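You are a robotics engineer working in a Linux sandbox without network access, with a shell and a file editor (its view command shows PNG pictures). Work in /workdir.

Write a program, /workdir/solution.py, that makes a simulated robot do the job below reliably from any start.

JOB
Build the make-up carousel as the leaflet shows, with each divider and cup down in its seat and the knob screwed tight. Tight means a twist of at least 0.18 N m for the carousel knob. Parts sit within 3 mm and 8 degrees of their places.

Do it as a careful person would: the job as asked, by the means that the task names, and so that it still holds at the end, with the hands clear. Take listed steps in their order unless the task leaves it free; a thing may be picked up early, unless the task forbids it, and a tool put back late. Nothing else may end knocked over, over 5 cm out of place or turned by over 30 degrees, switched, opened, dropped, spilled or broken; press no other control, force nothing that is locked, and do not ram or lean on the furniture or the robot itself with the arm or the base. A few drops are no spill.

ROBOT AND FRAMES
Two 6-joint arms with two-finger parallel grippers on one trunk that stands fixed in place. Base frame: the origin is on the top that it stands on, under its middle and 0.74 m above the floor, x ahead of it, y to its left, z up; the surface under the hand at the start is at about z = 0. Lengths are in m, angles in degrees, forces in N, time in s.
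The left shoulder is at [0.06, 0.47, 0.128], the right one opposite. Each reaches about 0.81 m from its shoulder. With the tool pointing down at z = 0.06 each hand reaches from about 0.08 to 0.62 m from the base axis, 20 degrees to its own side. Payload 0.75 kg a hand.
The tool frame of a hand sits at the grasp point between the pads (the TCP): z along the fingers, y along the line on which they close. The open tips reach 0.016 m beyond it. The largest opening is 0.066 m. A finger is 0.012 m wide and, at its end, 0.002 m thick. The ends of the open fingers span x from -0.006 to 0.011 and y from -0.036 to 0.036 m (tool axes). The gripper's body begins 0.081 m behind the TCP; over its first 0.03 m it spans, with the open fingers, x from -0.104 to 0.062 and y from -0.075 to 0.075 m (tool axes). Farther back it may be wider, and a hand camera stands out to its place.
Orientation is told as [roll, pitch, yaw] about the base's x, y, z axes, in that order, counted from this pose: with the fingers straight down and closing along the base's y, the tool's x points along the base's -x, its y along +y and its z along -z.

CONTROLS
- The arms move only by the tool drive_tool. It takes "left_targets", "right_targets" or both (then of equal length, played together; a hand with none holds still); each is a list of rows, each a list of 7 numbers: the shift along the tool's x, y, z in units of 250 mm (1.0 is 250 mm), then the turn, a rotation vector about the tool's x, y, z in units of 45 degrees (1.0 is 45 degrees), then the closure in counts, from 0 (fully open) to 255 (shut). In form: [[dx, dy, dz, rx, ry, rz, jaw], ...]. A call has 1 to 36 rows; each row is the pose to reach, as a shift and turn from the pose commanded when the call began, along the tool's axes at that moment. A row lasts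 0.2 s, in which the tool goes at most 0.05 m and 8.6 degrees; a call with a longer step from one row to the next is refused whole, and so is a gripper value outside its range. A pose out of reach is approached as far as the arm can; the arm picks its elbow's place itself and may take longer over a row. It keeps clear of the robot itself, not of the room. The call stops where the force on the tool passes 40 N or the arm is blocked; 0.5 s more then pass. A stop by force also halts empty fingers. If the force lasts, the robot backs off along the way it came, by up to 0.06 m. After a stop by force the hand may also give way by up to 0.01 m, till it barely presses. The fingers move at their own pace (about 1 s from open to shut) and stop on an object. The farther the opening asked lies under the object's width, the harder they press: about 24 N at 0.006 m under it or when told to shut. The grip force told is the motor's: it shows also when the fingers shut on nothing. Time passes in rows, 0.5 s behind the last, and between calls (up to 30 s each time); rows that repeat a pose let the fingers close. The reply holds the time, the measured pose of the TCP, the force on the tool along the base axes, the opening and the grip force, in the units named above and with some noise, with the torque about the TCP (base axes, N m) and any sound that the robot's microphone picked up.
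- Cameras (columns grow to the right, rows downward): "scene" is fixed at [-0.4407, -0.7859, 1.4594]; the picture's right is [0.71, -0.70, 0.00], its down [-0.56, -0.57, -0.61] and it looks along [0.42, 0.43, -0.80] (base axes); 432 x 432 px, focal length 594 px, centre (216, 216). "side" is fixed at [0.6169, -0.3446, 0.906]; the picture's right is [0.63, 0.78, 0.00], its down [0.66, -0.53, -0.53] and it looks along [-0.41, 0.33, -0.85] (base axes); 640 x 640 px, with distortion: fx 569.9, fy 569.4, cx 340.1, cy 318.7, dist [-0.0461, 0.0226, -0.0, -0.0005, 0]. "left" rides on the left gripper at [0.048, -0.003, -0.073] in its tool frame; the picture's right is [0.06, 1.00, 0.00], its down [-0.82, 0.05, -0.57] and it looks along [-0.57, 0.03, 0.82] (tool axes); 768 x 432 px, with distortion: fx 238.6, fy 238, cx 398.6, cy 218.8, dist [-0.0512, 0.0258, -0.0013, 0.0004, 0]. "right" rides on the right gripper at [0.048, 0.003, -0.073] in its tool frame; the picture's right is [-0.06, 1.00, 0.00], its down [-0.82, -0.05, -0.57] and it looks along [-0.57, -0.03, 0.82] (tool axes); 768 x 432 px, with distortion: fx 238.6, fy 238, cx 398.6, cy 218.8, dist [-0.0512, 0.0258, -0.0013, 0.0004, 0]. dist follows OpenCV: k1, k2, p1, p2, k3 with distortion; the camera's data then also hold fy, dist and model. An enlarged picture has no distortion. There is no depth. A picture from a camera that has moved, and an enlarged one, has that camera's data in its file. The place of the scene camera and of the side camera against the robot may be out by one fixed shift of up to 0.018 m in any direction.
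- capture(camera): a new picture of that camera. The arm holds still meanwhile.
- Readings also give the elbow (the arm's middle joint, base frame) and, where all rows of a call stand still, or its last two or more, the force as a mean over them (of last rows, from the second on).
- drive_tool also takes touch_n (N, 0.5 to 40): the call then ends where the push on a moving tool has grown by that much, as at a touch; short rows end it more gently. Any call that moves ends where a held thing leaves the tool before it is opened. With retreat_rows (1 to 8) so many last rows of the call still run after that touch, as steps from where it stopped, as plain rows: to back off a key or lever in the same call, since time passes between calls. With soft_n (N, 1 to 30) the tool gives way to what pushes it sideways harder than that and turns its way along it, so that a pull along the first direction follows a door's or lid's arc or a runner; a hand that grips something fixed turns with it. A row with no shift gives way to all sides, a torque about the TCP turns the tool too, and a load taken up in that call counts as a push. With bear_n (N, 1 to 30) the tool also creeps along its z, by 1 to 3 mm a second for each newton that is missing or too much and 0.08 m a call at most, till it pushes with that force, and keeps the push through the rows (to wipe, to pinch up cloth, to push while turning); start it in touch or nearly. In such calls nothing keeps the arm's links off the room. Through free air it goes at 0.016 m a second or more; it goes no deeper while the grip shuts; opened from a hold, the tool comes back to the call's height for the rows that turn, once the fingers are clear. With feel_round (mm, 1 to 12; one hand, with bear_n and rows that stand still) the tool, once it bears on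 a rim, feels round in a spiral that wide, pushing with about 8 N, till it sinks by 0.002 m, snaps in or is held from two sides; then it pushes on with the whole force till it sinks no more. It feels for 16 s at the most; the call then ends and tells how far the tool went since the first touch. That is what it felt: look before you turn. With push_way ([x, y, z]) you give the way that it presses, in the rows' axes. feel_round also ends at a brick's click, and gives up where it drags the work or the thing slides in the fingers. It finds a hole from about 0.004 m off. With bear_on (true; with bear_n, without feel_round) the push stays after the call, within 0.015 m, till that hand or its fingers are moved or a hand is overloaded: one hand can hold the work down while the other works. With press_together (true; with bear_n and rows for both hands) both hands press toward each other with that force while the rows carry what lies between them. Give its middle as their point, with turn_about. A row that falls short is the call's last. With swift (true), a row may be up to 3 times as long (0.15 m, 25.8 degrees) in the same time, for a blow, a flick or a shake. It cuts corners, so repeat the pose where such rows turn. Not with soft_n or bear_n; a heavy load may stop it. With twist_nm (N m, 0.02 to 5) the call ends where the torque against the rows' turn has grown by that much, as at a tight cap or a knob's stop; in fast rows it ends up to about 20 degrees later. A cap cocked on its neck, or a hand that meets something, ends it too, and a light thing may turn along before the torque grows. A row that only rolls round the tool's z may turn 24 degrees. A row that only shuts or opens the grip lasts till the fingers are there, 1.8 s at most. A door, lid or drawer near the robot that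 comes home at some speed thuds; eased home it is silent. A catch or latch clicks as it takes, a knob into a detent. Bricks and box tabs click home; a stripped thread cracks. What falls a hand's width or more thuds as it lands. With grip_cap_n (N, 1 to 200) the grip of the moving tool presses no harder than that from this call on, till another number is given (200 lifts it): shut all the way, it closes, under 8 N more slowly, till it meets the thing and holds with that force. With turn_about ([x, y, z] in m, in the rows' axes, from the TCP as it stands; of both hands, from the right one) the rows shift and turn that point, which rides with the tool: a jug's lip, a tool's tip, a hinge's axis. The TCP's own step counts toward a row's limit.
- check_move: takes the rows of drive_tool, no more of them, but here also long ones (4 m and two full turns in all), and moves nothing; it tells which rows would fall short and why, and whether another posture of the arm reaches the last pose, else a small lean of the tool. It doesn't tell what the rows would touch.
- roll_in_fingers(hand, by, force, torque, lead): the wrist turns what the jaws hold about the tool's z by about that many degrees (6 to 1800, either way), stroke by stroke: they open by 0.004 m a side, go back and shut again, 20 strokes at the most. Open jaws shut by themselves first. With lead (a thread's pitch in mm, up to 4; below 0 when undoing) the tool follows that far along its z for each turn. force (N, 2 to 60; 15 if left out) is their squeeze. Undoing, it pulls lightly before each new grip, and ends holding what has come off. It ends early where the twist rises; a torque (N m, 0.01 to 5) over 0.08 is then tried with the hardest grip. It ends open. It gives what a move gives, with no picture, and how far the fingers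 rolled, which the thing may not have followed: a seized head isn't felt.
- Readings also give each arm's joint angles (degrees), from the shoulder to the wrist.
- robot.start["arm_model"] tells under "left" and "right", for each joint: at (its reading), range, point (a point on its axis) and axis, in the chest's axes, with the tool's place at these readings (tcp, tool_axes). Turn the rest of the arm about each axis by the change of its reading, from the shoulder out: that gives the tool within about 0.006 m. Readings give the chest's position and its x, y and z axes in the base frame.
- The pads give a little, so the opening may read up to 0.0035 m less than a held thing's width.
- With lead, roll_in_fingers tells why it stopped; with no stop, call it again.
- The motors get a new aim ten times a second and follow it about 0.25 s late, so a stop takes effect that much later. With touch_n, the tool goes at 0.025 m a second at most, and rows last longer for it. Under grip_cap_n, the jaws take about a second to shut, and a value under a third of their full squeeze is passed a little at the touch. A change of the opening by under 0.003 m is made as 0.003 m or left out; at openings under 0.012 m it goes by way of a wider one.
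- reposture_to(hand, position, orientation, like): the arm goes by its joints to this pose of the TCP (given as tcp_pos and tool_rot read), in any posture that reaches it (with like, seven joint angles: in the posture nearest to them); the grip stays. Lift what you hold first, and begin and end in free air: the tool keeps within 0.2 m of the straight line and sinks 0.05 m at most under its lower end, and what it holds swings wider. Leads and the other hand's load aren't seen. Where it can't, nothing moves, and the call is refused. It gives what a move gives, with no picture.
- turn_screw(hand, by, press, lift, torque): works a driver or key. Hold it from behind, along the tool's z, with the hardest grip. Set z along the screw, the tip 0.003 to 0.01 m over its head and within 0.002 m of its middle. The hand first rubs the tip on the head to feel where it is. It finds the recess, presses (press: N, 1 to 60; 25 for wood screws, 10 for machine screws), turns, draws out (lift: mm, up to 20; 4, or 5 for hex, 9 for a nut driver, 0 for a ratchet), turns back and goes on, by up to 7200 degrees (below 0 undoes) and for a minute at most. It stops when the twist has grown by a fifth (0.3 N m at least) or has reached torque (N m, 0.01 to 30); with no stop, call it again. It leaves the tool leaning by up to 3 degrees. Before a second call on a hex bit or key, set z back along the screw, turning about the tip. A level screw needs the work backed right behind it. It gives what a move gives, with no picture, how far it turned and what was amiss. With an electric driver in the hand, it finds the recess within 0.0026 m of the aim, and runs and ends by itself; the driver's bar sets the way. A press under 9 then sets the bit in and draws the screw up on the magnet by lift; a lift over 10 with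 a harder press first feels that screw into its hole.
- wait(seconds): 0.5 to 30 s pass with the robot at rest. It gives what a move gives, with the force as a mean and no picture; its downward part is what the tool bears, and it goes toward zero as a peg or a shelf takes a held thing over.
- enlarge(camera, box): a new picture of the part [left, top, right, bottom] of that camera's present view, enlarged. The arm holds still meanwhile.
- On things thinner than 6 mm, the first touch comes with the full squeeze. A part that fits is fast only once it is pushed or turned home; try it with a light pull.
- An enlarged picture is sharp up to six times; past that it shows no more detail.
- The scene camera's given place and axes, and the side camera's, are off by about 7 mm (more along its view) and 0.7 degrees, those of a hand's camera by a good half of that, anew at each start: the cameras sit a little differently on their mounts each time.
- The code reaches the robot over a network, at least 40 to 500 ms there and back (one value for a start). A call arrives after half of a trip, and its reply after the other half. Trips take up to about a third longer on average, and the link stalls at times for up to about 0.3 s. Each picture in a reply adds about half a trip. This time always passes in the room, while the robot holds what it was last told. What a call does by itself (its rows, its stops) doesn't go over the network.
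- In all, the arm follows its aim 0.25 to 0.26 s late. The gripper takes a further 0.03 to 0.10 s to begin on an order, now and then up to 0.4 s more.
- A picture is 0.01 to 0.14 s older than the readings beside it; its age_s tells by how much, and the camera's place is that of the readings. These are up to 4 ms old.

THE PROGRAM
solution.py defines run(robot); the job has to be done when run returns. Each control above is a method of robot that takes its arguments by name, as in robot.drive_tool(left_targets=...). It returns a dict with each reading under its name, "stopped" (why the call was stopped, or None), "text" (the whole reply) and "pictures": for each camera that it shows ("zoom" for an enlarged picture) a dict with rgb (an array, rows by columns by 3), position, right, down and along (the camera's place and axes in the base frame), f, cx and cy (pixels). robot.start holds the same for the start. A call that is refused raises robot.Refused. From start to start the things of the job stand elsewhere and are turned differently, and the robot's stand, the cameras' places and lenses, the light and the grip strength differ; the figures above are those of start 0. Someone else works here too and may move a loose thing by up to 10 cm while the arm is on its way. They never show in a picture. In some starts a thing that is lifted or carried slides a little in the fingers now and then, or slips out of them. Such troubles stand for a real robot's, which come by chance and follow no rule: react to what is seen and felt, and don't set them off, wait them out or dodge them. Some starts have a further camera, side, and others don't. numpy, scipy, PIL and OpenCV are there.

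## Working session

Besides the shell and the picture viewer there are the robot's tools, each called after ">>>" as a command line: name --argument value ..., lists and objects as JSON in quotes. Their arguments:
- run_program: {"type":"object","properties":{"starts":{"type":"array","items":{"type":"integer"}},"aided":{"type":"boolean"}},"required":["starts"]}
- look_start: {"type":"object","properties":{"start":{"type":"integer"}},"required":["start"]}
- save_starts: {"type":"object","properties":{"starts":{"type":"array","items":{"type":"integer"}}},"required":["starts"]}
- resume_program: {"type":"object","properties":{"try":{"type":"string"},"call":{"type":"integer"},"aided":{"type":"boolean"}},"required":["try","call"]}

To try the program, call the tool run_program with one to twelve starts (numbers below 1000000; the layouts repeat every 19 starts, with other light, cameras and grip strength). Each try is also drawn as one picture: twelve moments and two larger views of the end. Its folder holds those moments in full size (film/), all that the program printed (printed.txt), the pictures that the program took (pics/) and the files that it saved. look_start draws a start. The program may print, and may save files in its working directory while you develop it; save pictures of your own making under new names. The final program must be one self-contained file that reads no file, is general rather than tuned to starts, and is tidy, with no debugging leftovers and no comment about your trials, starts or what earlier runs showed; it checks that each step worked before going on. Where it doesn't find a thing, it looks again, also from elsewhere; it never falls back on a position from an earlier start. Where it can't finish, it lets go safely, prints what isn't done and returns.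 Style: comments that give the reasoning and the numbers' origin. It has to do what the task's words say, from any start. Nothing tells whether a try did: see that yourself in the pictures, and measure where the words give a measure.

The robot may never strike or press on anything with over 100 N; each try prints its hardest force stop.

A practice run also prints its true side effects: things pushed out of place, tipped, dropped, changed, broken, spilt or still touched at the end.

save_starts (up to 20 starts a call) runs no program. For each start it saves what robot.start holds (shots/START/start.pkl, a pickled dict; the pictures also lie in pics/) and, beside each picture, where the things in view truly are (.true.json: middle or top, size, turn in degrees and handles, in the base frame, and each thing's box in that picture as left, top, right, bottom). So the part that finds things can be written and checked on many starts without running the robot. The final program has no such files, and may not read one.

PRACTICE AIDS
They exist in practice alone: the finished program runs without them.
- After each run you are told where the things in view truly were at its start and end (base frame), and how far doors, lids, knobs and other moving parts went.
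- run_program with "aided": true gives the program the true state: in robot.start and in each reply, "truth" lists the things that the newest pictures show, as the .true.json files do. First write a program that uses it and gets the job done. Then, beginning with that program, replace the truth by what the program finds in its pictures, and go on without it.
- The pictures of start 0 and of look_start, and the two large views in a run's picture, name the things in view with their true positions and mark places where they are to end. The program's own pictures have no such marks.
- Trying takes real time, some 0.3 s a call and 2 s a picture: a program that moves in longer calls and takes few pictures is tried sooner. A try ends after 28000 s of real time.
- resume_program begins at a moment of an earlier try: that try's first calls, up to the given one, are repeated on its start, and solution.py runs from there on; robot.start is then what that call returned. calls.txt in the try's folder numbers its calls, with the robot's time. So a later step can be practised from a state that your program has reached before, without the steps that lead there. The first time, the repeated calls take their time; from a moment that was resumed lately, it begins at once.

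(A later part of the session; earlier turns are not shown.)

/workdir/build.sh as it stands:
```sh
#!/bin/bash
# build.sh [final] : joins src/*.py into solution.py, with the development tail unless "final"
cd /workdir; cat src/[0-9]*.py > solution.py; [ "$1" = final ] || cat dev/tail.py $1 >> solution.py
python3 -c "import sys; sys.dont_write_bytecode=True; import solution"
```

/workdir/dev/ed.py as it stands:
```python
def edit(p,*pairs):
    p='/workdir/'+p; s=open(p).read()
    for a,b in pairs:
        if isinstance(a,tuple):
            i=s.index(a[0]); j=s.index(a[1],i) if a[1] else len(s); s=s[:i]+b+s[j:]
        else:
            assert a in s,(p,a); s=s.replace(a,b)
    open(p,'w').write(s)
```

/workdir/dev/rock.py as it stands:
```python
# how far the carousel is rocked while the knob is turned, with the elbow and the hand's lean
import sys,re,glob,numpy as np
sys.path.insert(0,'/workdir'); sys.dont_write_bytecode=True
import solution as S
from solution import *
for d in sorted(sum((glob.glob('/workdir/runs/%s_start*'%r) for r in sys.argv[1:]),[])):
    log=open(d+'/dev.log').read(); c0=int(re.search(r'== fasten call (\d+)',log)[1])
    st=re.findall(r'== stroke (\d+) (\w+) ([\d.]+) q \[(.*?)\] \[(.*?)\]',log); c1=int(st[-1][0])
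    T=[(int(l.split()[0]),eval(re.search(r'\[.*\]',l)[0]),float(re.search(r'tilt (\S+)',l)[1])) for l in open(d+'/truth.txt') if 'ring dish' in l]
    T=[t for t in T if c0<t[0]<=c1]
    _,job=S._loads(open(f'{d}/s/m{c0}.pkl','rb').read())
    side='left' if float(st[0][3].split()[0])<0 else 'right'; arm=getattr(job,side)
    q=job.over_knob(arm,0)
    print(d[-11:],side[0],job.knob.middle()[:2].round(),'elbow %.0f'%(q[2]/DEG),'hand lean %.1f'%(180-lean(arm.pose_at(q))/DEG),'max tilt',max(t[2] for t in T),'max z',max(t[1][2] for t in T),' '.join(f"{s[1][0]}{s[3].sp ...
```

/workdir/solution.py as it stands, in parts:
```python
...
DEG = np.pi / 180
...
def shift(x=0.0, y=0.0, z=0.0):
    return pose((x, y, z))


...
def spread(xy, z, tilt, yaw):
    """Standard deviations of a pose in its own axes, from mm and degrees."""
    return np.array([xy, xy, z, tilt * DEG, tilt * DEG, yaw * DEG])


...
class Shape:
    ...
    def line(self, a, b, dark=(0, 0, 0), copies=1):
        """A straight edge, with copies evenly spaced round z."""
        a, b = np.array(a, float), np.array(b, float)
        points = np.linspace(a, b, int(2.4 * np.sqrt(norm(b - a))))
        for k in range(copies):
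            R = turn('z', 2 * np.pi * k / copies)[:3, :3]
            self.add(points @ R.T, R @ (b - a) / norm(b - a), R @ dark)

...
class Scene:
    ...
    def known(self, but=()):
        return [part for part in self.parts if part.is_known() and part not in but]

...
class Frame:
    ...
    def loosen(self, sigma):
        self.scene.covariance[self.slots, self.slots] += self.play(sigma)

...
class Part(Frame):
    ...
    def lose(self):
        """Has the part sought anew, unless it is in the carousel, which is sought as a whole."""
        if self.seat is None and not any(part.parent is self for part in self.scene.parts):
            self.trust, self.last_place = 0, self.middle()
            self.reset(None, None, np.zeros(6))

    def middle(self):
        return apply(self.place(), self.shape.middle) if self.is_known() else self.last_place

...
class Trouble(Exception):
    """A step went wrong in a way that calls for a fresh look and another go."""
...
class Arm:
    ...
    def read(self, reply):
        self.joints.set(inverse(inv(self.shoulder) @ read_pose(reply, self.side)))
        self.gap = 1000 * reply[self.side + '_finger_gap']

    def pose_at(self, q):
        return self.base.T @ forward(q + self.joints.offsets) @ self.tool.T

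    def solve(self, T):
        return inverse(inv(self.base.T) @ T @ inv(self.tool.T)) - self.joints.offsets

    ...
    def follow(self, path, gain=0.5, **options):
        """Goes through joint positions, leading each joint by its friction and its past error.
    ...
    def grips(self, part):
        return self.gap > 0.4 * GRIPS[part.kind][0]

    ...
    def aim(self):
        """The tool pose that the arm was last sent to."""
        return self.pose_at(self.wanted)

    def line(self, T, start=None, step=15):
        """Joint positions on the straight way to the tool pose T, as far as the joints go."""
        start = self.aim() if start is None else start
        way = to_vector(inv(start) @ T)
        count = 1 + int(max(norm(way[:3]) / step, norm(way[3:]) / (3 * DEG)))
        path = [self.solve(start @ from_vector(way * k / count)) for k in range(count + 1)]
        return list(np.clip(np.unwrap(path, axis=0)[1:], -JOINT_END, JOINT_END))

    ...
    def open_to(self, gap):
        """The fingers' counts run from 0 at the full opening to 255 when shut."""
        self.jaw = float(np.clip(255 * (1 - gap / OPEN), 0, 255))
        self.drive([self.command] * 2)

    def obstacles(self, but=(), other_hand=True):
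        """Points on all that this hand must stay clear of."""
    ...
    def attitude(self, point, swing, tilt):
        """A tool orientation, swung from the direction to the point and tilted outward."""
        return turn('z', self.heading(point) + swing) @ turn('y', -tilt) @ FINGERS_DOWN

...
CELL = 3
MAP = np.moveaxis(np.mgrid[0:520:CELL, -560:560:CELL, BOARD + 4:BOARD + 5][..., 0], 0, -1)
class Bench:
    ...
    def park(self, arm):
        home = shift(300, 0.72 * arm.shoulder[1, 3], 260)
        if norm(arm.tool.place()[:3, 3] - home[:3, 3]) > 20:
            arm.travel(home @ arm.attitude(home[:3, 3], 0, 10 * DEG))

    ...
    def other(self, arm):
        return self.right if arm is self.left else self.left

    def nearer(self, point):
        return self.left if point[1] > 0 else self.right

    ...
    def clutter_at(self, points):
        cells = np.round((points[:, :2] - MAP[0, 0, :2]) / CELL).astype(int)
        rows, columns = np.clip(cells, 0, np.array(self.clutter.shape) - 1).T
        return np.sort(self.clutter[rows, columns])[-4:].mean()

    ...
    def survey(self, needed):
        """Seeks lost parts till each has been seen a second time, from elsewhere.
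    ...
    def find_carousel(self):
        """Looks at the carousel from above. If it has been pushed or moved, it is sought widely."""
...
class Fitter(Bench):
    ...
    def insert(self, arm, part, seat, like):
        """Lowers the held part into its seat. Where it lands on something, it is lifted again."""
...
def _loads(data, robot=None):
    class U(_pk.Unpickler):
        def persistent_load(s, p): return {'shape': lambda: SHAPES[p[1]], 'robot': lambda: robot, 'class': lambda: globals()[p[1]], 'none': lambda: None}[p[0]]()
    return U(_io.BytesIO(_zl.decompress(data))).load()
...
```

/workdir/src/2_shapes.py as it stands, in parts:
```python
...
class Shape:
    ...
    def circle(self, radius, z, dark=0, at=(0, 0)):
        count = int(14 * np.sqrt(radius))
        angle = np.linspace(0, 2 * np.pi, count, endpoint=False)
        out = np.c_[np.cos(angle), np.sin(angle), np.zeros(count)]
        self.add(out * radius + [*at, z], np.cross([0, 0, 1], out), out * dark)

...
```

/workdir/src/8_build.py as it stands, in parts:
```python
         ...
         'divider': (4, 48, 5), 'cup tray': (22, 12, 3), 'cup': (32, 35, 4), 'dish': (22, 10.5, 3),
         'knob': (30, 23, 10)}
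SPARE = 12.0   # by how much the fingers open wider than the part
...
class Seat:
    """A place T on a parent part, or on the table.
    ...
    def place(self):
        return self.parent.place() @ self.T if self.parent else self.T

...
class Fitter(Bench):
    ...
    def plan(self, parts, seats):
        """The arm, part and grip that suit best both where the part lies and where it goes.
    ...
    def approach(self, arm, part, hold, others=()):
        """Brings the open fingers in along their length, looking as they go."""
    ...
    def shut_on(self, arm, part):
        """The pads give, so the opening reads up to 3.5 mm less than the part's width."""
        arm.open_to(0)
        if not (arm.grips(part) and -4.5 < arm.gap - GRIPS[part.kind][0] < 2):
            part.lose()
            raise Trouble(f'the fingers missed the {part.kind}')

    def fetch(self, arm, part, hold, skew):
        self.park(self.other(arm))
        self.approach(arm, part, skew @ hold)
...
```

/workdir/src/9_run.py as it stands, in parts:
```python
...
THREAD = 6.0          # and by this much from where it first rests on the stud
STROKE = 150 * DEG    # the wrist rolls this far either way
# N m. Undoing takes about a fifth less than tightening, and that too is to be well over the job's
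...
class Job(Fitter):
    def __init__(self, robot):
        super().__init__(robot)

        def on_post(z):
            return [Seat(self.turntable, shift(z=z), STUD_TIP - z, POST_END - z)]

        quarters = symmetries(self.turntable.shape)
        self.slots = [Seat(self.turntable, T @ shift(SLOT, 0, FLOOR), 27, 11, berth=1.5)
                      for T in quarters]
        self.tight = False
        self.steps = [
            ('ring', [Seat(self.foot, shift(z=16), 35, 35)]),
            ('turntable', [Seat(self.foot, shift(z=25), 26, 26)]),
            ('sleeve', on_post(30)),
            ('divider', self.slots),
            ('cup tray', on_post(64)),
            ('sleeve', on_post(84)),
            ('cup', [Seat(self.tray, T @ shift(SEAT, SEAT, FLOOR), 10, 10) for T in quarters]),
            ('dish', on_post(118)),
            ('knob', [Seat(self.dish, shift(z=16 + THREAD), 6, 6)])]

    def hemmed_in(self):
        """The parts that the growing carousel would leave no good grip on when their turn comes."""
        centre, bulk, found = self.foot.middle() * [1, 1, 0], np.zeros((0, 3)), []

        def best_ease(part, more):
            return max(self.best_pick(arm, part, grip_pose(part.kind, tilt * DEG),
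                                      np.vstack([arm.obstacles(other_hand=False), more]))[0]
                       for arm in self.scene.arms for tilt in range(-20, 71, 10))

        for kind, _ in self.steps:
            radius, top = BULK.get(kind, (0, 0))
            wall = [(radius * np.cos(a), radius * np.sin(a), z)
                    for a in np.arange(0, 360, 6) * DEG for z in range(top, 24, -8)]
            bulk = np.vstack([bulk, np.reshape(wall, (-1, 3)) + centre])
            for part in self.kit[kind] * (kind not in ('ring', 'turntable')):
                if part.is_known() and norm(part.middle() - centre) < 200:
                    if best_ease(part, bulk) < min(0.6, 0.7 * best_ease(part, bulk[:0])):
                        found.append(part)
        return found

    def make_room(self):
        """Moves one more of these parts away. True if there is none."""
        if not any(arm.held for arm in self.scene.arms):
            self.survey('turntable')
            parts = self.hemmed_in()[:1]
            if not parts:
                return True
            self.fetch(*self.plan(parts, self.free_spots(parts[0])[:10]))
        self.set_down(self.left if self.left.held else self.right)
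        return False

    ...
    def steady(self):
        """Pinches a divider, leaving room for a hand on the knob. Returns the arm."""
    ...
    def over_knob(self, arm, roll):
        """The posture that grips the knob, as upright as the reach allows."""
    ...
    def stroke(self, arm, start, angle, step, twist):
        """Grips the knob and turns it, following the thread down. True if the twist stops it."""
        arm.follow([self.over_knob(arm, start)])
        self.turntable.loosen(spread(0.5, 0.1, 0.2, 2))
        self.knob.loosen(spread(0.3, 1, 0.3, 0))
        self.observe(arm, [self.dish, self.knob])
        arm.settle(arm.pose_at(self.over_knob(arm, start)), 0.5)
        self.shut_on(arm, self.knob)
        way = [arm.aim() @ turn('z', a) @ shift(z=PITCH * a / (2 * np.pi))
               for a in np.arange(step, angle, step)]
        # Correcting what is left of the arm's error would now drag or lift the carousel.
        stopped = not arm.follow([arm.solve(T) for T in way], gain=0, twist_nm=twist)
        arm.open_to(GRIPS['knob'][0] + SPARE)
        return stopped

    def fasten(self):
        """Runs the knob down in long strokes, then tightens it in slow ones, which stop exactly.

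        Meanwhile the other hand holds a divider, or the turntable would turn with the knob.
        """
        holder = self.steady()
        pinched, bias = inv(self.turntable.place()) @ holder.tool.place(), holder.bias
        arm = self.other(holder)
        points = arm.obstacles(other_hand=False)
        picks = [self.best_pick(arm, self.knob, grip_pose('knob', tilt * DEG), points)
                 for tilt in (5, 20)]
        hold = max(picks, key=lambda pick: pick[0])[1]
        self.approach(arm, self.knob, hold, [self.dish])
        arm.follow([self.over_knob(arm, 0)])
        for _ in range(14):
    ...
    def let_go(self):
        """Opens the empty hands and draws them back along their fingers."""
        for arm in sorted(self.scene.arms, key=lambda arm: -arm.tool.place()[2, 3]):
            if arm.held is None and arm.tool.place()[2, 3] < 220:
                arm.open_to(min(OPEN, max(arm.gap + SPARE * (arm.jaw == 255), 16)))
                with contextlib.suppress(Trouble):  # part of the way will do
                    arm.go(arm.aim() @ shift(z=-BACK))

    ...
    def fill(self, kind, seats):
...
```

```bash
cd /workdir; for d in runs/055_*; do echo "$d: $(grep -h "INJECT\|!!\|Traceback" $d/dev.log | cut -c4-45 | uniq -c | tr -s ' ' | tr '\n' ';') $(grep -A1 "FLAT" $d/dev.log | grep -o "tilt [0-9]*") downs $(grep -c "== set down" $d/dev.log)"; done; grep -n "== \|!!" runs/055_start222/dev.log | sed -n '/mount knob/,$p' | cut -c1-120 | head -50; grep knob runs/055_start222/truth.txt | tail -22
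```

```text
runs/055_start218:  1 TROUBLE the divider has been moved;  downs 1
runs/055_start222:  1 INJECT knob 1.1898707186925914; 1 TROUBLE the fingers missed the knob; 1 TROUBLE the right arm: out of reach; 9 TROUBLE the fingers missed the knob; tilt 90 downs 3
runs/055_start223:  1 INJECT knob 0.4011831449170242; tilt 90 downs 1
runs/055_start224:  1 INJECT sleeve 1.1471297568981562; 1 TROUBLE there is no place to put the sleev;  downs 1
runs/055_start225:  1 INJECT cup 1.2222260918510497; 1 TROUBLE there is no place to put the cup d;  downs 2
runs/055_start226:  1 INJECT cup 1.2408477757532657; 1 TROUBLE there is no place to put the cup d; 1 TROUBLE the cup has been moved;  downs 2
runs/055_start227:  1 INJECT knob 1.1151794160740023; 1 TROUBLE the divider is not down in its sea; 1 TROUBLE the cup has been moved; tilt 90 downs 1
runs/055_start228:   downs 1
runs/055_start229:  1 INJECT cup 1.1941196375912608; 1 TROUBLE there is no place to put the cup d;  downs 2
runs/055_start230:  1 INJECT sleeve 1.1006562173250405; 1 TROUBLE there is no place to put the sleev;  downs 1
runs/055_start232:  1 TROUBLE the ring has slipped out; 1 INJECT knob 0.9729611538774245; 1 TROUBLE the cup has been moved; tilt 90 downs 1
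runs/055_start234:  1 INJECT knob 1.2413351472724576; tilt 90 downs 3
2271:== mount knob call 1359
2272:== FLAT plan
2273:== fetch knob right [ 129. -200.   14.] tilt 90 q [ 81.  17. 116.  -7.  60. 151.]
2299:== insert knob in hand [-0.54 -0.07 -1.17  0.    0.22  0.01]
2372:== fasten call 1413
2373:== pinch call 1413
2408:== pinched left 1437
2452:== stroke 1473 False 0.1 q [ 53.  56.  15.   4. 108. 147.] [-0.31 -0.31 -0.53]
2473:== stroke 1492 False 0.1 q [ 53.  57.  14.   3. 108. 147.] [-0.13 -0.09 -0.46]
2487:!! TROUBLE the fingers missed the knob
2490:!! TROUBLE the right arm: out of reach
2499:== fasten call 1511
2500:== pinch call 1511
2528:== pinched left 1531
2580:!! TROUBLE the fingers missed the knob
2590:== fasten call 1574
2591:== pinch call 1574
2625:== pinched left 1598
2675:!! TROUBLE the fingers missed the knob
2685:== fasten call 1638
2686:== pinch call 1638
2717:== pinched left 1659
2759:!! TROUBLE the fingers missed the knob
2769:== fasten call 1691
2770:== pinch call 1691
2800:== pinched left 1711
2852:!! TROUBLE the fingers missed the knob
2862:== fasten call 1753
2863:== pinch call 1753
2898:== pinched left 1778
2949:!! TROUBLE the fingers missed the knob
2959:== fasten call 1819
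2960:== pinch call 1819
2986:== pinched left 1839
3039:!! TROUBLE the fingers missed the knob
3049:== fasten call 1882
3050:== pinch call 1882
3083:== pinched left 1903
3129:!! TROUBLE the fingers missed the knob
3139:== fasten call 1939
3140:== pinch call 1939
3170:== pinched left 1959
3210:!! TROUBLE the fingers missed the knob
3220:== fasten call 1991
3221:== pinch call 1991
3252:== pinched left 2014
3299:!! TROUBLE the fingers missed the knob
1398 carousel knob [376, -26, 187] tilt 1 yaw 139.0
1399 carousel knob [376, -26, 185] tilt 1 yaw 139.0
1400 carousel knob [376, -26, 184] tilt 1 yaw 139.0
1401 carousel knob [376, -26, 183] tilt 1 yaw 139.0
1403 carousel knob [376, -26, 180] tilt 0 yaw 139.0
1405 carousel knob [375, -27, 180] tilt 0 yaw 139.0
1409 carousel knob [376, -27, 180] tilt 0 yaw 139.0
1437 carousel knob [376, -27, 180] tilt 0 yaw 138.0
1470 carousel knob [375, -25, 181] tilt 1 yaw 138.0
1471 carousel knob [381, -19, 187] tilt 5 yaw -16.0
1472 carousel knob [378, -27, 187] tilt 3 yaw -158.0
1473 carousel knob [382, -28, 185] tilt 14 yaw -160.0
1474 carousel knob [376, -27, 180] tilt 0 yaw -143.0
1489 carousel knob [375, -26, 181] tilt 1 yaw -143.0
1490 carousel knob [382, -21, 187] tilt 5 yaw 62.0
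1491 carousel knob [380, -30, 187] tilt 4 yaw -80.0
1492 carousel knob [433, -103, 16] tilt 176 yaw 155.0
1493 carousel knob [432, -103, 16] tilt 180 yaw 153.0
1713 carousel knob [433, -103, 16] tilt 180 yaw 153.0
1733 carousel knob [433, -103, 16] tilt 180 yaw 152.0
1870 carousel knob [433, -104, 16] tilt 180 yaw 153.0
1960 carousel knob [433, -104, 16] tilt 180 yaw 152.0
```

```bash
cd /workdir; sed -n 2436,2490p runs/055_start222/dev.log | grep -v "match\|-- view" | cut -c1-125; python3 - <<'E'
import numpy as np
np.set_printoptions(precision=1,suppress=True,linewidth=200)
for l in open('/workdir/runs/055_start222/arm.txt'):
    c,side,t,held,q0,qa,q,F,M=eval(l)
    if 1469<=c<=1474: print(c,t,'aim0',np.array(qa[0]),'aimN',np.array(qa[-1]),'q',np.array(q),F)
for l in open('/workdir/runs/055_start222/rec.txt'):
    r=eval(l)
    if r[0] in (1470,1471,1472,1473): print(r[0],r[3]['right_joint angles'],r[3]['right_tcp_pos'],r[3]['right_finger_gap'],[k for k in r[3] if 'left' not in k and 'right_' not in k])
E
```

```text
   move 1458 right n=1 at [387.5 -28.8 193. ] err [ 0.75  1.47 -0.13] F [-5.0, -5.1, -3.9] gap 41.7 
   move 1459 right n=1 at [388.  -28.3 192.4] err [ 1.17  2.05 -0.71] F [3.0, 4.2, 1.3] gap 41.7 
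   move 1460 right n=1 at [388.1 -28.1 195.1] err [1.27 2.17 2.03] F [-4.0, -5.7, -4.5] gap 41.7 
   move 1461 right n=1 at [388.3 -27.  195. ] err [1.56 3.28 1.9 ] F [6.2, 8.6, 3.9] gap 41.7 
   move 1462 right n=1 at [389.  -27.2 194.9] err [2.17 3.07 1.82] F [-1.6, -2.8, -2.6] gap 41.7 
   move 1463 right n=1 at [389.8 -27.8 195.7] err [3.07 2.47 2.56] F [-3.6, -5.1, -4.6] gap 41.7 
   move 1464 right n=1 at [389.6 -27.6 196.7] err [2.86 2.68 3.56] F [-5.4, -7.8, -4.0] gap 41.7 
   move 1465 right n=1 at [389.9 -27.7 197.5] err [3.15 2.59 4.38] F [2.3, 2.8, 1.3] gap 41.7 
   move 1466 right n=1 at [389.8 -27.7 197.5] err [3.06 2.59 4.38] F [2.0, 2.4, 0.8] gap 41.7 
   move 1467 right n=1 at [389.8 -27.7 197.8] err [3.05 2.6  4.68] F [-6.1, -8.1, -4.8] gap 41.7 
   move 1468 right n=1 at [389.1 -27.2 197.6] err [2.35 3.1  4.48] F [-1.8, -3.5, -1.9] gap 41.7 
   move 1469 right n=1 at [388.9 -27.  199. ] err [2.14 3.32 5.89] F [-5.5, -9.3, -5.2] gap 41.7 
   jaw 1470 right 0.0 -> 28.1 grip 33.4
   move 1472 right n=69 at [387.5 -26.7 196.6] err [0.71 3.57 4.26] F [8.1, 10.3, 3.6] gap 28.1 
   jaw 1473 right 42.0 -> 41.7 grip 0.0
== stroke 1473 False 0.1 q [ 53.  56.  15.   4. 108. 147.] [-0.31 -0.31 -0.53]
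   move 1475 right n=1 at [386.7 -27.7 196.2] err [-0.06  2.61  3.06] F [-6.0, -6.2, -4.8] gap 41.7 
   move 1477 right n=1 at [386.6 -27.7 201.5] err [-0.5   2.34  8.29] F [-1.0, -2.0, 0.4] gap 41.7 
   move 1478 right n=1 at [388.1 -27.3 201.5] err [1.   2.74 8.3 ] F [-5.6, -6.5, -2.6] gap 41.7 
   move 1479 right n=1 at [388.2 -27.3 201.5] err [1.11 2.83 8.32] F [-5.0, -5.6, -2.2] gap 41.7 
   move 1480 right n=1 at [390.3 -27.4 201.6] err [3.2  2.72 8.42] F [0.2, 1.1, 1.7] gap 41.7 
   move 1481 right n=1 at [390.3 -27.4 201.5] err [3.21 2.71 8.32] F [0.1, 1.7, 1.8] gap 41.7 
   move 1482 right n=1 at [390.3 -27.4 201.3] err [3.21 2.71 8.12] F [0.3, 0.7, 2.6] gap 41.7 
   move 1483 right n=1 at [389.6 -25.6 193.6] err [2.52 4.46 0.45] F [0.6, 1.6, -0.7] gap 41.7 
   move 1484 right n=1 at [388.9 -26.5 196.8] err [1.81 3.59 3.67] F [-3.7, -3.6, -2.9] gap 41.7 
   move 1485 right n=1 at [388.9 -26.5 196.9] err [1.81 3.59 3.77] F [0.0, -1.2, -1.0] gap 41.7 
   move 1486 right n=1 at [390.  -26.7 198.6] err [2.92 3.39 5.45] F [3.3, 3.0, 1.0] gap 41.7 
   move 1487 right n=1 at [390.2 -26.4 191.6] err [ 3.16  3.71 -1.61] F [8.4, 10.8, 3.6] gap 41.7 
   move 1488 right n=1 at [390.3 -26.5 187.9] err [ 3.17  3.58 -5.27] F [9.6, 12.6, 2.5] gap 41.7 
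   jaw 1489 right 0.0 -> 26.9 grip 32.7
   move 1491 right n=69 at [389.6 -28.5 194.1] err [2.5  1.6  1.76] F [11.6, 13.2, 5.7] gap 26.5 
   NOTE 1492 {'heard': 'thud'}
   jaw 1492 right 42.0 -> 41.7 grip 0.0
== stroke 1492 False 0.1 q [ 53.  57.  14.   3. 108. 147.] [-0.13 -0.09 -0.46]
   move 1494 right n=1 at [387.8 -28.3 193.7] err [0.72 1.76 0.49] F [7.6, 10.7, 3.4] gap 41.7 
   move 1496 right n=1 at [387.6 -29.  197.4] err [0.87 1.26 4.24] F [8.6, 11.4, 4.2] gap 41.7 
   move 1497 right n=1 at [389.2 -28.1 194.1] err [2.43 2.18 0.93] F [4.3, 5.3, 0.0] gap 41.7 
   move 1498 right n=1 at [388.8 -28.  195.2] err [2.04 2.29 2.04] F [5.1, 7.8, 0.7] gap 41.7 
   move 1499 right n=1 at [387.4 -28.4 194.5] err [0.66 1.87 1.27] F [3.9, 5.9, -0.6] gap 41.7 
   move 1500 right n=1 at [386.9 -30.4 197.3] err [ 0.16 -0.1   4.1 ] F [4.3, 5.8, -0.1] gap 41.7 
   jaw 1501 right 0.0 -> 0.0 grip 24.7
   LOSE knob [387. -30. 180.]
!! TROUBLE the fingers missed the knob
   jaw 1502 right 16.0 -> 16.0 grip 0.1
   NOTE 1503 {'right hand out of reach, approached as far as the arm can': 'row 5 (row 5: the arm is stretched; short by 0.01
!! TROUBLE the right arm: out of reach
1469 2709.5 aim0 [  52.9   55.2   15.8    3.6  107.4 -149.9] aimN [  52.9   55.2   15.8    3.7  107.4 -149.9] q [  52.7   57.6   11.1    3.6  109.8 -149.9] [-5.5, -9.3, -5.2]
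1470 2711.1 aim0 [  52.9   55.2   15.8    3.7  107.4 -149.9] aimN [  52.9   55.2   15.8    3.7  107.4 -149.9] q [  52.7   57.4   13.2    3.6  108.6 -149.8] [-2.2, -3.4, -1.0]
1472 2727.2 aim0 [  52.9   55.2   15.8    3.7  107.4 -149.9] aimN [ 52.9  54.3  16.8   3.7 106.7 147. ] q [ 52.7  56.4  14.    3.8 108.2 146.6] [8.1, 10.3, 3.6]
1473 2728.8 aim0 [ 52.9  54.3  16.8   3.7 106.7 147. ] aimN [ 52.9  54.3  16.8   3.7 106.7 147. ] q [ 52.7  56.2  14.9   3.7 107.9 147.1] [-2.9, -2.3, -3.6]
1470 [52.7, 46.1, 0.0, 24.6, 3.5, 108.5, -149.9] [0.3801, -0.0307, 0.1927] 0.0281 ['stopped', 'time', "right joints allow a turn about the tool's z of"]
1471 [52.7, 45.1, 0.0, 25.3, 3.7, 107.9, 4.8] [0.3794, -0.0307, 0.1987] 0.0281 ['stopped', 'time', "right joints allow a turn about the tool's z of"]
1472 [52.7, 45.4, 0.0, 24.7, 3.9, 108.5, 146.6] [0.3783, -0.0309, 0.1988] 0.0281 ['stopped', 'time', "right joints allow a turn about the tool's z of"]
1473 [52.7, 44.9, 0.0, 26.3, 3.8, 107.7, 147.0] [0.3781, -0.0315, 0.1958] 0.0417 ['stopped', 'time', "right joints allow a turn about the tool's z of"]
```

```bash
cd /workdir; grep -n "class Part" -A48 src/*.py | cut -d- -f3- | grep -A16 "def lose"; grep -n "def foot_shape" -A12 src/2_shapes.py | cut -d- -f2-; ls runs/055_start222/s | grep m | sort -t m -k2 -n | head -2; cat > /tmp/c.py <<'E'
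import sys; sys.path.insert(0,'/workdir'); sys.dont_write_bytecode=True
import solution as S, numpy as np, glob, cv2, os
from solution import *
os.chdir('/tmp'); ims=[]
for d in ['055_start222','051_start146','051_start165','051_start184']:
    f=sorted(glob.glob(f'/workdir/runs/{d}/s/m*.pkl'),key=lambda f:int(f.split('/m')[-1][:-4]))[0]
    job=S._loads(open(f,'rb').read())[1]
    im=cv2.cvtColor(np.uint8(255*np.clip(job.clutter,0,1)),8)
    for p in job.scene.known():
        c=((p.middle()[:2]-MAP[0,0,:2])/CELL).astype(int); cv2.circle(im,(int(c[1]),int(c[0])),int(p.shape.radius/CELL),(0,0,255),1)
    ims.append(cv2.resize(im[::-1,::-1][:,80:-80],None,fx=1.5,fy=1.5))
    print(d,job.foot.middle(),[ (round(norm(a.shoulder[:2,3]-job.foot.middle()[:2]))) for a in job.scene.arms])
cv2.imwrite('/workdir/pics/o.png',np.hstack(ims))
E
python3 /tmp/c.py; sed -i 's/c0=int(re.search(r.== fasten call (\\d+).,log)\[1\])/c0=int((re.search(r"== fasten call (\\d+)",log) or [0,0])[1])/' dev/rock.py; python3 dev/rock.py 055 2>/dev/null | cut -c1-90
```

```text
    def lose(self):
        """Has the part sought anew, unless it is in the carousel, which is sought as a whole."""
        if self.seat is None and not any(part.parent is self for part in self.scene.parts):
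            self.trust, self.last_place = 0, self.middle()
            self.reset(None, None, np.zeros(6))

    def middle(self):
        return apply(self.place(), self.shape.middle) if self.is_known() else self.last_place

    def hand_over(self, parent, sigma):
        """Keeps the part where it is, but ties it to another parent."""
        self.reset(parent, inv(parent.place()) @ self.place() if parent else self.place(), sigma)

116:def foot_shape():
    shape = Shape('white', 68, 51, 0)
    shape.circle(68, 0)
    shape.circle(66.2, 12, dark=1)
    shape.tube(66.2, 0, 12)
    shape.tube(6, 12, 50.5, outline=True)  # the pin
    shape.circle(4, 51)
    return shape


def ring_shape():
    shape = Shape('dark', 21, 9, 0)
    for radius, z in (21, 0), (21, 9), (7.5, 9), (6.5, 8):
m70.pkl
m220.pkl
055_start222 [389.87 -34.34  25.08] [603, 546]
051_start146 [392.53 -37.02  25.11] [606, 546]
051_start165 [386.91 -33.57  24.74] [600, 545]
051_start184 [385.45 -31.97  24.9 ] [598, 546]
55_start218 l [323.  32.] elbow 35 hand lean 0.0 max tilt 1.0 max z 151 F147 F146 F147 T-5
55_start222 r [387. -31.] elbow 14 hand lean 1.5 max tilt 1.0 max z 151 
55_start223 r [300. -28.] elbow 41 hand lean 0.0 max tilt 1.0 max z 152 F147 F146 F147 T-4
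55_start224 l [319.  69.] elbow 52 hand lean 0.0 max tilt 1.0 max z 152 F147 F147 F147 T-4
55_start225 r [292.  -9.] elbow 34 hand lean 0.0 max tilt 1.0 max z 152 F147 F146 F147 T-4
55_start226 l [275.  35.] elbow 47 hand lean 0.0 max tilt 2.0 max z 151 F146 F147 F147 T-3
55_start227 l [275.  33.] elbow 47 hand lean 0.0 max tilt 0.0 max z 151 F147 F147 F147 T-7
55_start228 l [326.  29.] elbow 31 hand lean 0.0 max tilt 1.0 max z 152 F147 F147 F147 T49
55_start229 l [250.  72.] elbow 65 hand lean 0.0 max tilt 1.0 max z 151 F147 F147 F147 T-4
55_start230 l [253.  35.] elbow 55 hand lean 0.0 max tilt 1.0 max z 153 F147 F147 F146 T-6
55_start232 l [351.  24.] elbow 24 hand lean 0.0 max tilt 1.0 max z 151 F146 F147 F147 T-4
55_start234 r [313. -13.] elbow 28 hand lean 0.0 max tilt 1.0 max z 153 F147 F147 F147 T-6
```

View /workdir/pics/o.png

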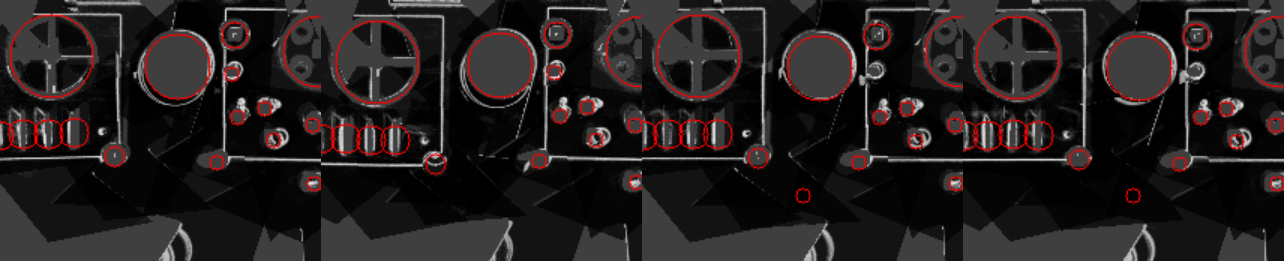

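```bash
cd /workdir; rm -rf src_bak_055; cp -r src src_bak_055; python3 - <<'E'
import sys; sys.path.insert(0,'dev')
from ed import edit
edit('src/8_build.py',
 ("'knob': (30, 23, 10)}", "'knob': (30, 23, 10), 'foot': (12, 40, 4)}"))
edit('src/9_run.py',
 ("STROKE = 150 * DEG ", "KNOB_GRIP = 182.0     # the height of the TCP on the knob, before it is screwed down\nSTROKE = 150 * DEG "),
 ("        self.tight = False\n", "        self.slides, self.tight = 0, False\n"),
 ("    def hemmed_in(self):", '''    def way_nearer(self):
        """The shift over bare table that the foot needs for the knob's sake, or else None.

        With the elbow bent by under 20 degrees, the hand's height wanders by 5 mm and more. That
        lifts the knob off its stud.
        """
        centre = self.foot.middle() * [1, 1, 0]
        arm, radius = self.nearer(centre), self.foot.shape.radius
        points = arm.obstacles([self.foot, *self.kit['ring']], other_hand=False)[:, :2]
        cells = MAP.reshape(-1, 3) * [1, 1, 0]
        cells = cells[norm(cells - centre, axis=1) > radius + 15]  # beyond its own shadow

        def elbow(way):
            head = centre + way + [0, 0, KNOB_GRIP]
            return arm.solve(shift(*head) @ arm.attitude(head, 0, 0))[2] / DEG

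        if elbow(0) > 20:
            return None
        for angle in np.array([180, 190, 170, 200, 160, 215, 145]) * DEG:
            ways = np.outer(range(20, 150, 5), [np.cos(angle), np.sin(angle), 0])
            for way in ways:
                spot = centre + way
                if (self.clutter_at(cells[norm(cells - spot, axis=1) < radius + 3]) > 0.6
                        or norm(points - spot[:2], axis=1).min() < radius + 10):
                    break
                if elbow(way) > 26:
                    return way
        return None

    def slide_foot(self, way):
        """Draws the foot over the table by its pin."""
        self.slides += 1
        there = shift(*way) @ self.foot.place()
        arm, _, hold, _ = self.plan([self.foot], [Seat(None, there, 0, 0)])
        self.park(self.other(arm))
        self.approach(arm, self.foot, hold)
        self.shut_on(arm, self.foot)
        arm.follow(arm.line(shift(*way) @ arm.aim(), step=4))
        self.foot.T = shift(*way) @ self.foot.T
        self.foot.loosen(spread(4, 0.2, 0.2, 0))
        self.let_go()
        self.find_carousel()

    def hemmed_in(self):'''),
 ('''        """Moves one more of these parts away. True if there is none."""
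        if not any(arm.held for arm in self.scene.arms):
            self.survey('turntable')
''', '''        """Draws the foot nearer, or moves one more of these parts away. True if all is well."""
        if not any(arm.held for arm in self.scene.arms):
            self.survey('turntable')
            way = self.way_nearer()
            if way is not None and self.slides < 3:  # else it has to do where it is
                self.slide_foot(way)
                return False
'''),
 ('''        self.shut_on(arm, self.knob)
        way = [''', '''        arm.open_to(0)
        if not arm.grips(self.knob):
            self.knob.seat.part = None
            self.knob.seat = None
            self.knob.lose()
            raise Trouble('the knob has come off its stud')
        way = ['''),
 ('''        holder = self.steady()
''', '''        if self.knob.seat is None and not self.fill(*self.steps[-1]):
            return False
        holder = self.steady()
'''))
E
awk 'length>100' src/*.py; ./build.sh; cat > /tmp/c2.py <<'E'
import sys; sys.path.insert(0,'/workdir'); sys.dont_write_bytecode=True
import solution as S, numpy as np, glob, cv2, os, time
from solution import *
os.chdir('/tmp')
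for d in sorted(glob.glob('/workdir/runs/05[015]_*')):
    f=sorted(glob.glob(f'{d}/s/m*.pkl'),key=lambda f:int(f.split('/m')[-1][:-4]))[0]
    job=S._loads(open(f,'rb').read())[1]; c=job.foot.middle()*[1,1,0]; arm=job.nearer(c); head=c+[0,0,KNOB_GRIP]
    e=arm.solve(shift(*head)@arm.attitude(head,0,0))[2]/DEG
    if e<32:
        w=job.way_nearer(); print(d[-12:],c.round(),'elbow',round(e),w,end=' ')
        if w is not None:
            a,_,hold,sk=job.plan([job.foot],[Seat(None,shift(*w)@job.foot.place(),0,0)]); print(a.side,(a.solve(job.foot.place()@hold)/DEG).round(),end='')
        print()
job=S._loads(open('/workdir/runs/055_start222/s/m1413.pkl','rb').read())[1]
print(job.right.pose_at(job.over_knob(job.right,0))[:3,3], job.foot.place()[:3,3])
job=S._loads(open('/workdir/runs/052_start133/s/m1260.pkl','rb').read())[1]
print(job.left.pose_at(job.over_knob(job.left,0))[:3,3], job.foot.place()[:3,3])
E
python3 /tmp/c2.py
```

```text
050_start120 [315. -14.   0.] elbow 32 None 
050_start127 [394. -37.   0.] elbow 14 None 
051_start137 [351.  23.   0.] elbow 29 None 
051_start139 [315. -11.   0.] elbow 32 None 
051_start146 [393. -37.   0.] elbow 14 None 
051_start165 [387. -34.   0.] elbow 14 [-25.   0.   0.] left [-57.  50.  58.   0.  54.   1.]
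051_start184 [385. -32.   0.] elbow 14 [-25.   0.   0.] left [-58.  50.  58.   3.  54.  -6.]
051_start203 [394. -36.   0.] elbow 14 [-16.38 -11.47   0.  ] right [52. 41. 73.  7. 48. -5.]
055_start222 [390. -34.   0.] elbow 14 [-25.   0.   0.] left [-58.  51.  56.   1.  54.   1.]
055_start232 [350.  23.   0.] elbow 29 None 
055_start234 [312. -13.   0.] elbow 32 None 
[386.72 -30.87 193.48] [387.01 -28.53  -0.66]
[326.41  28.98 193.48] [326.93  30.03  -0.61]
```

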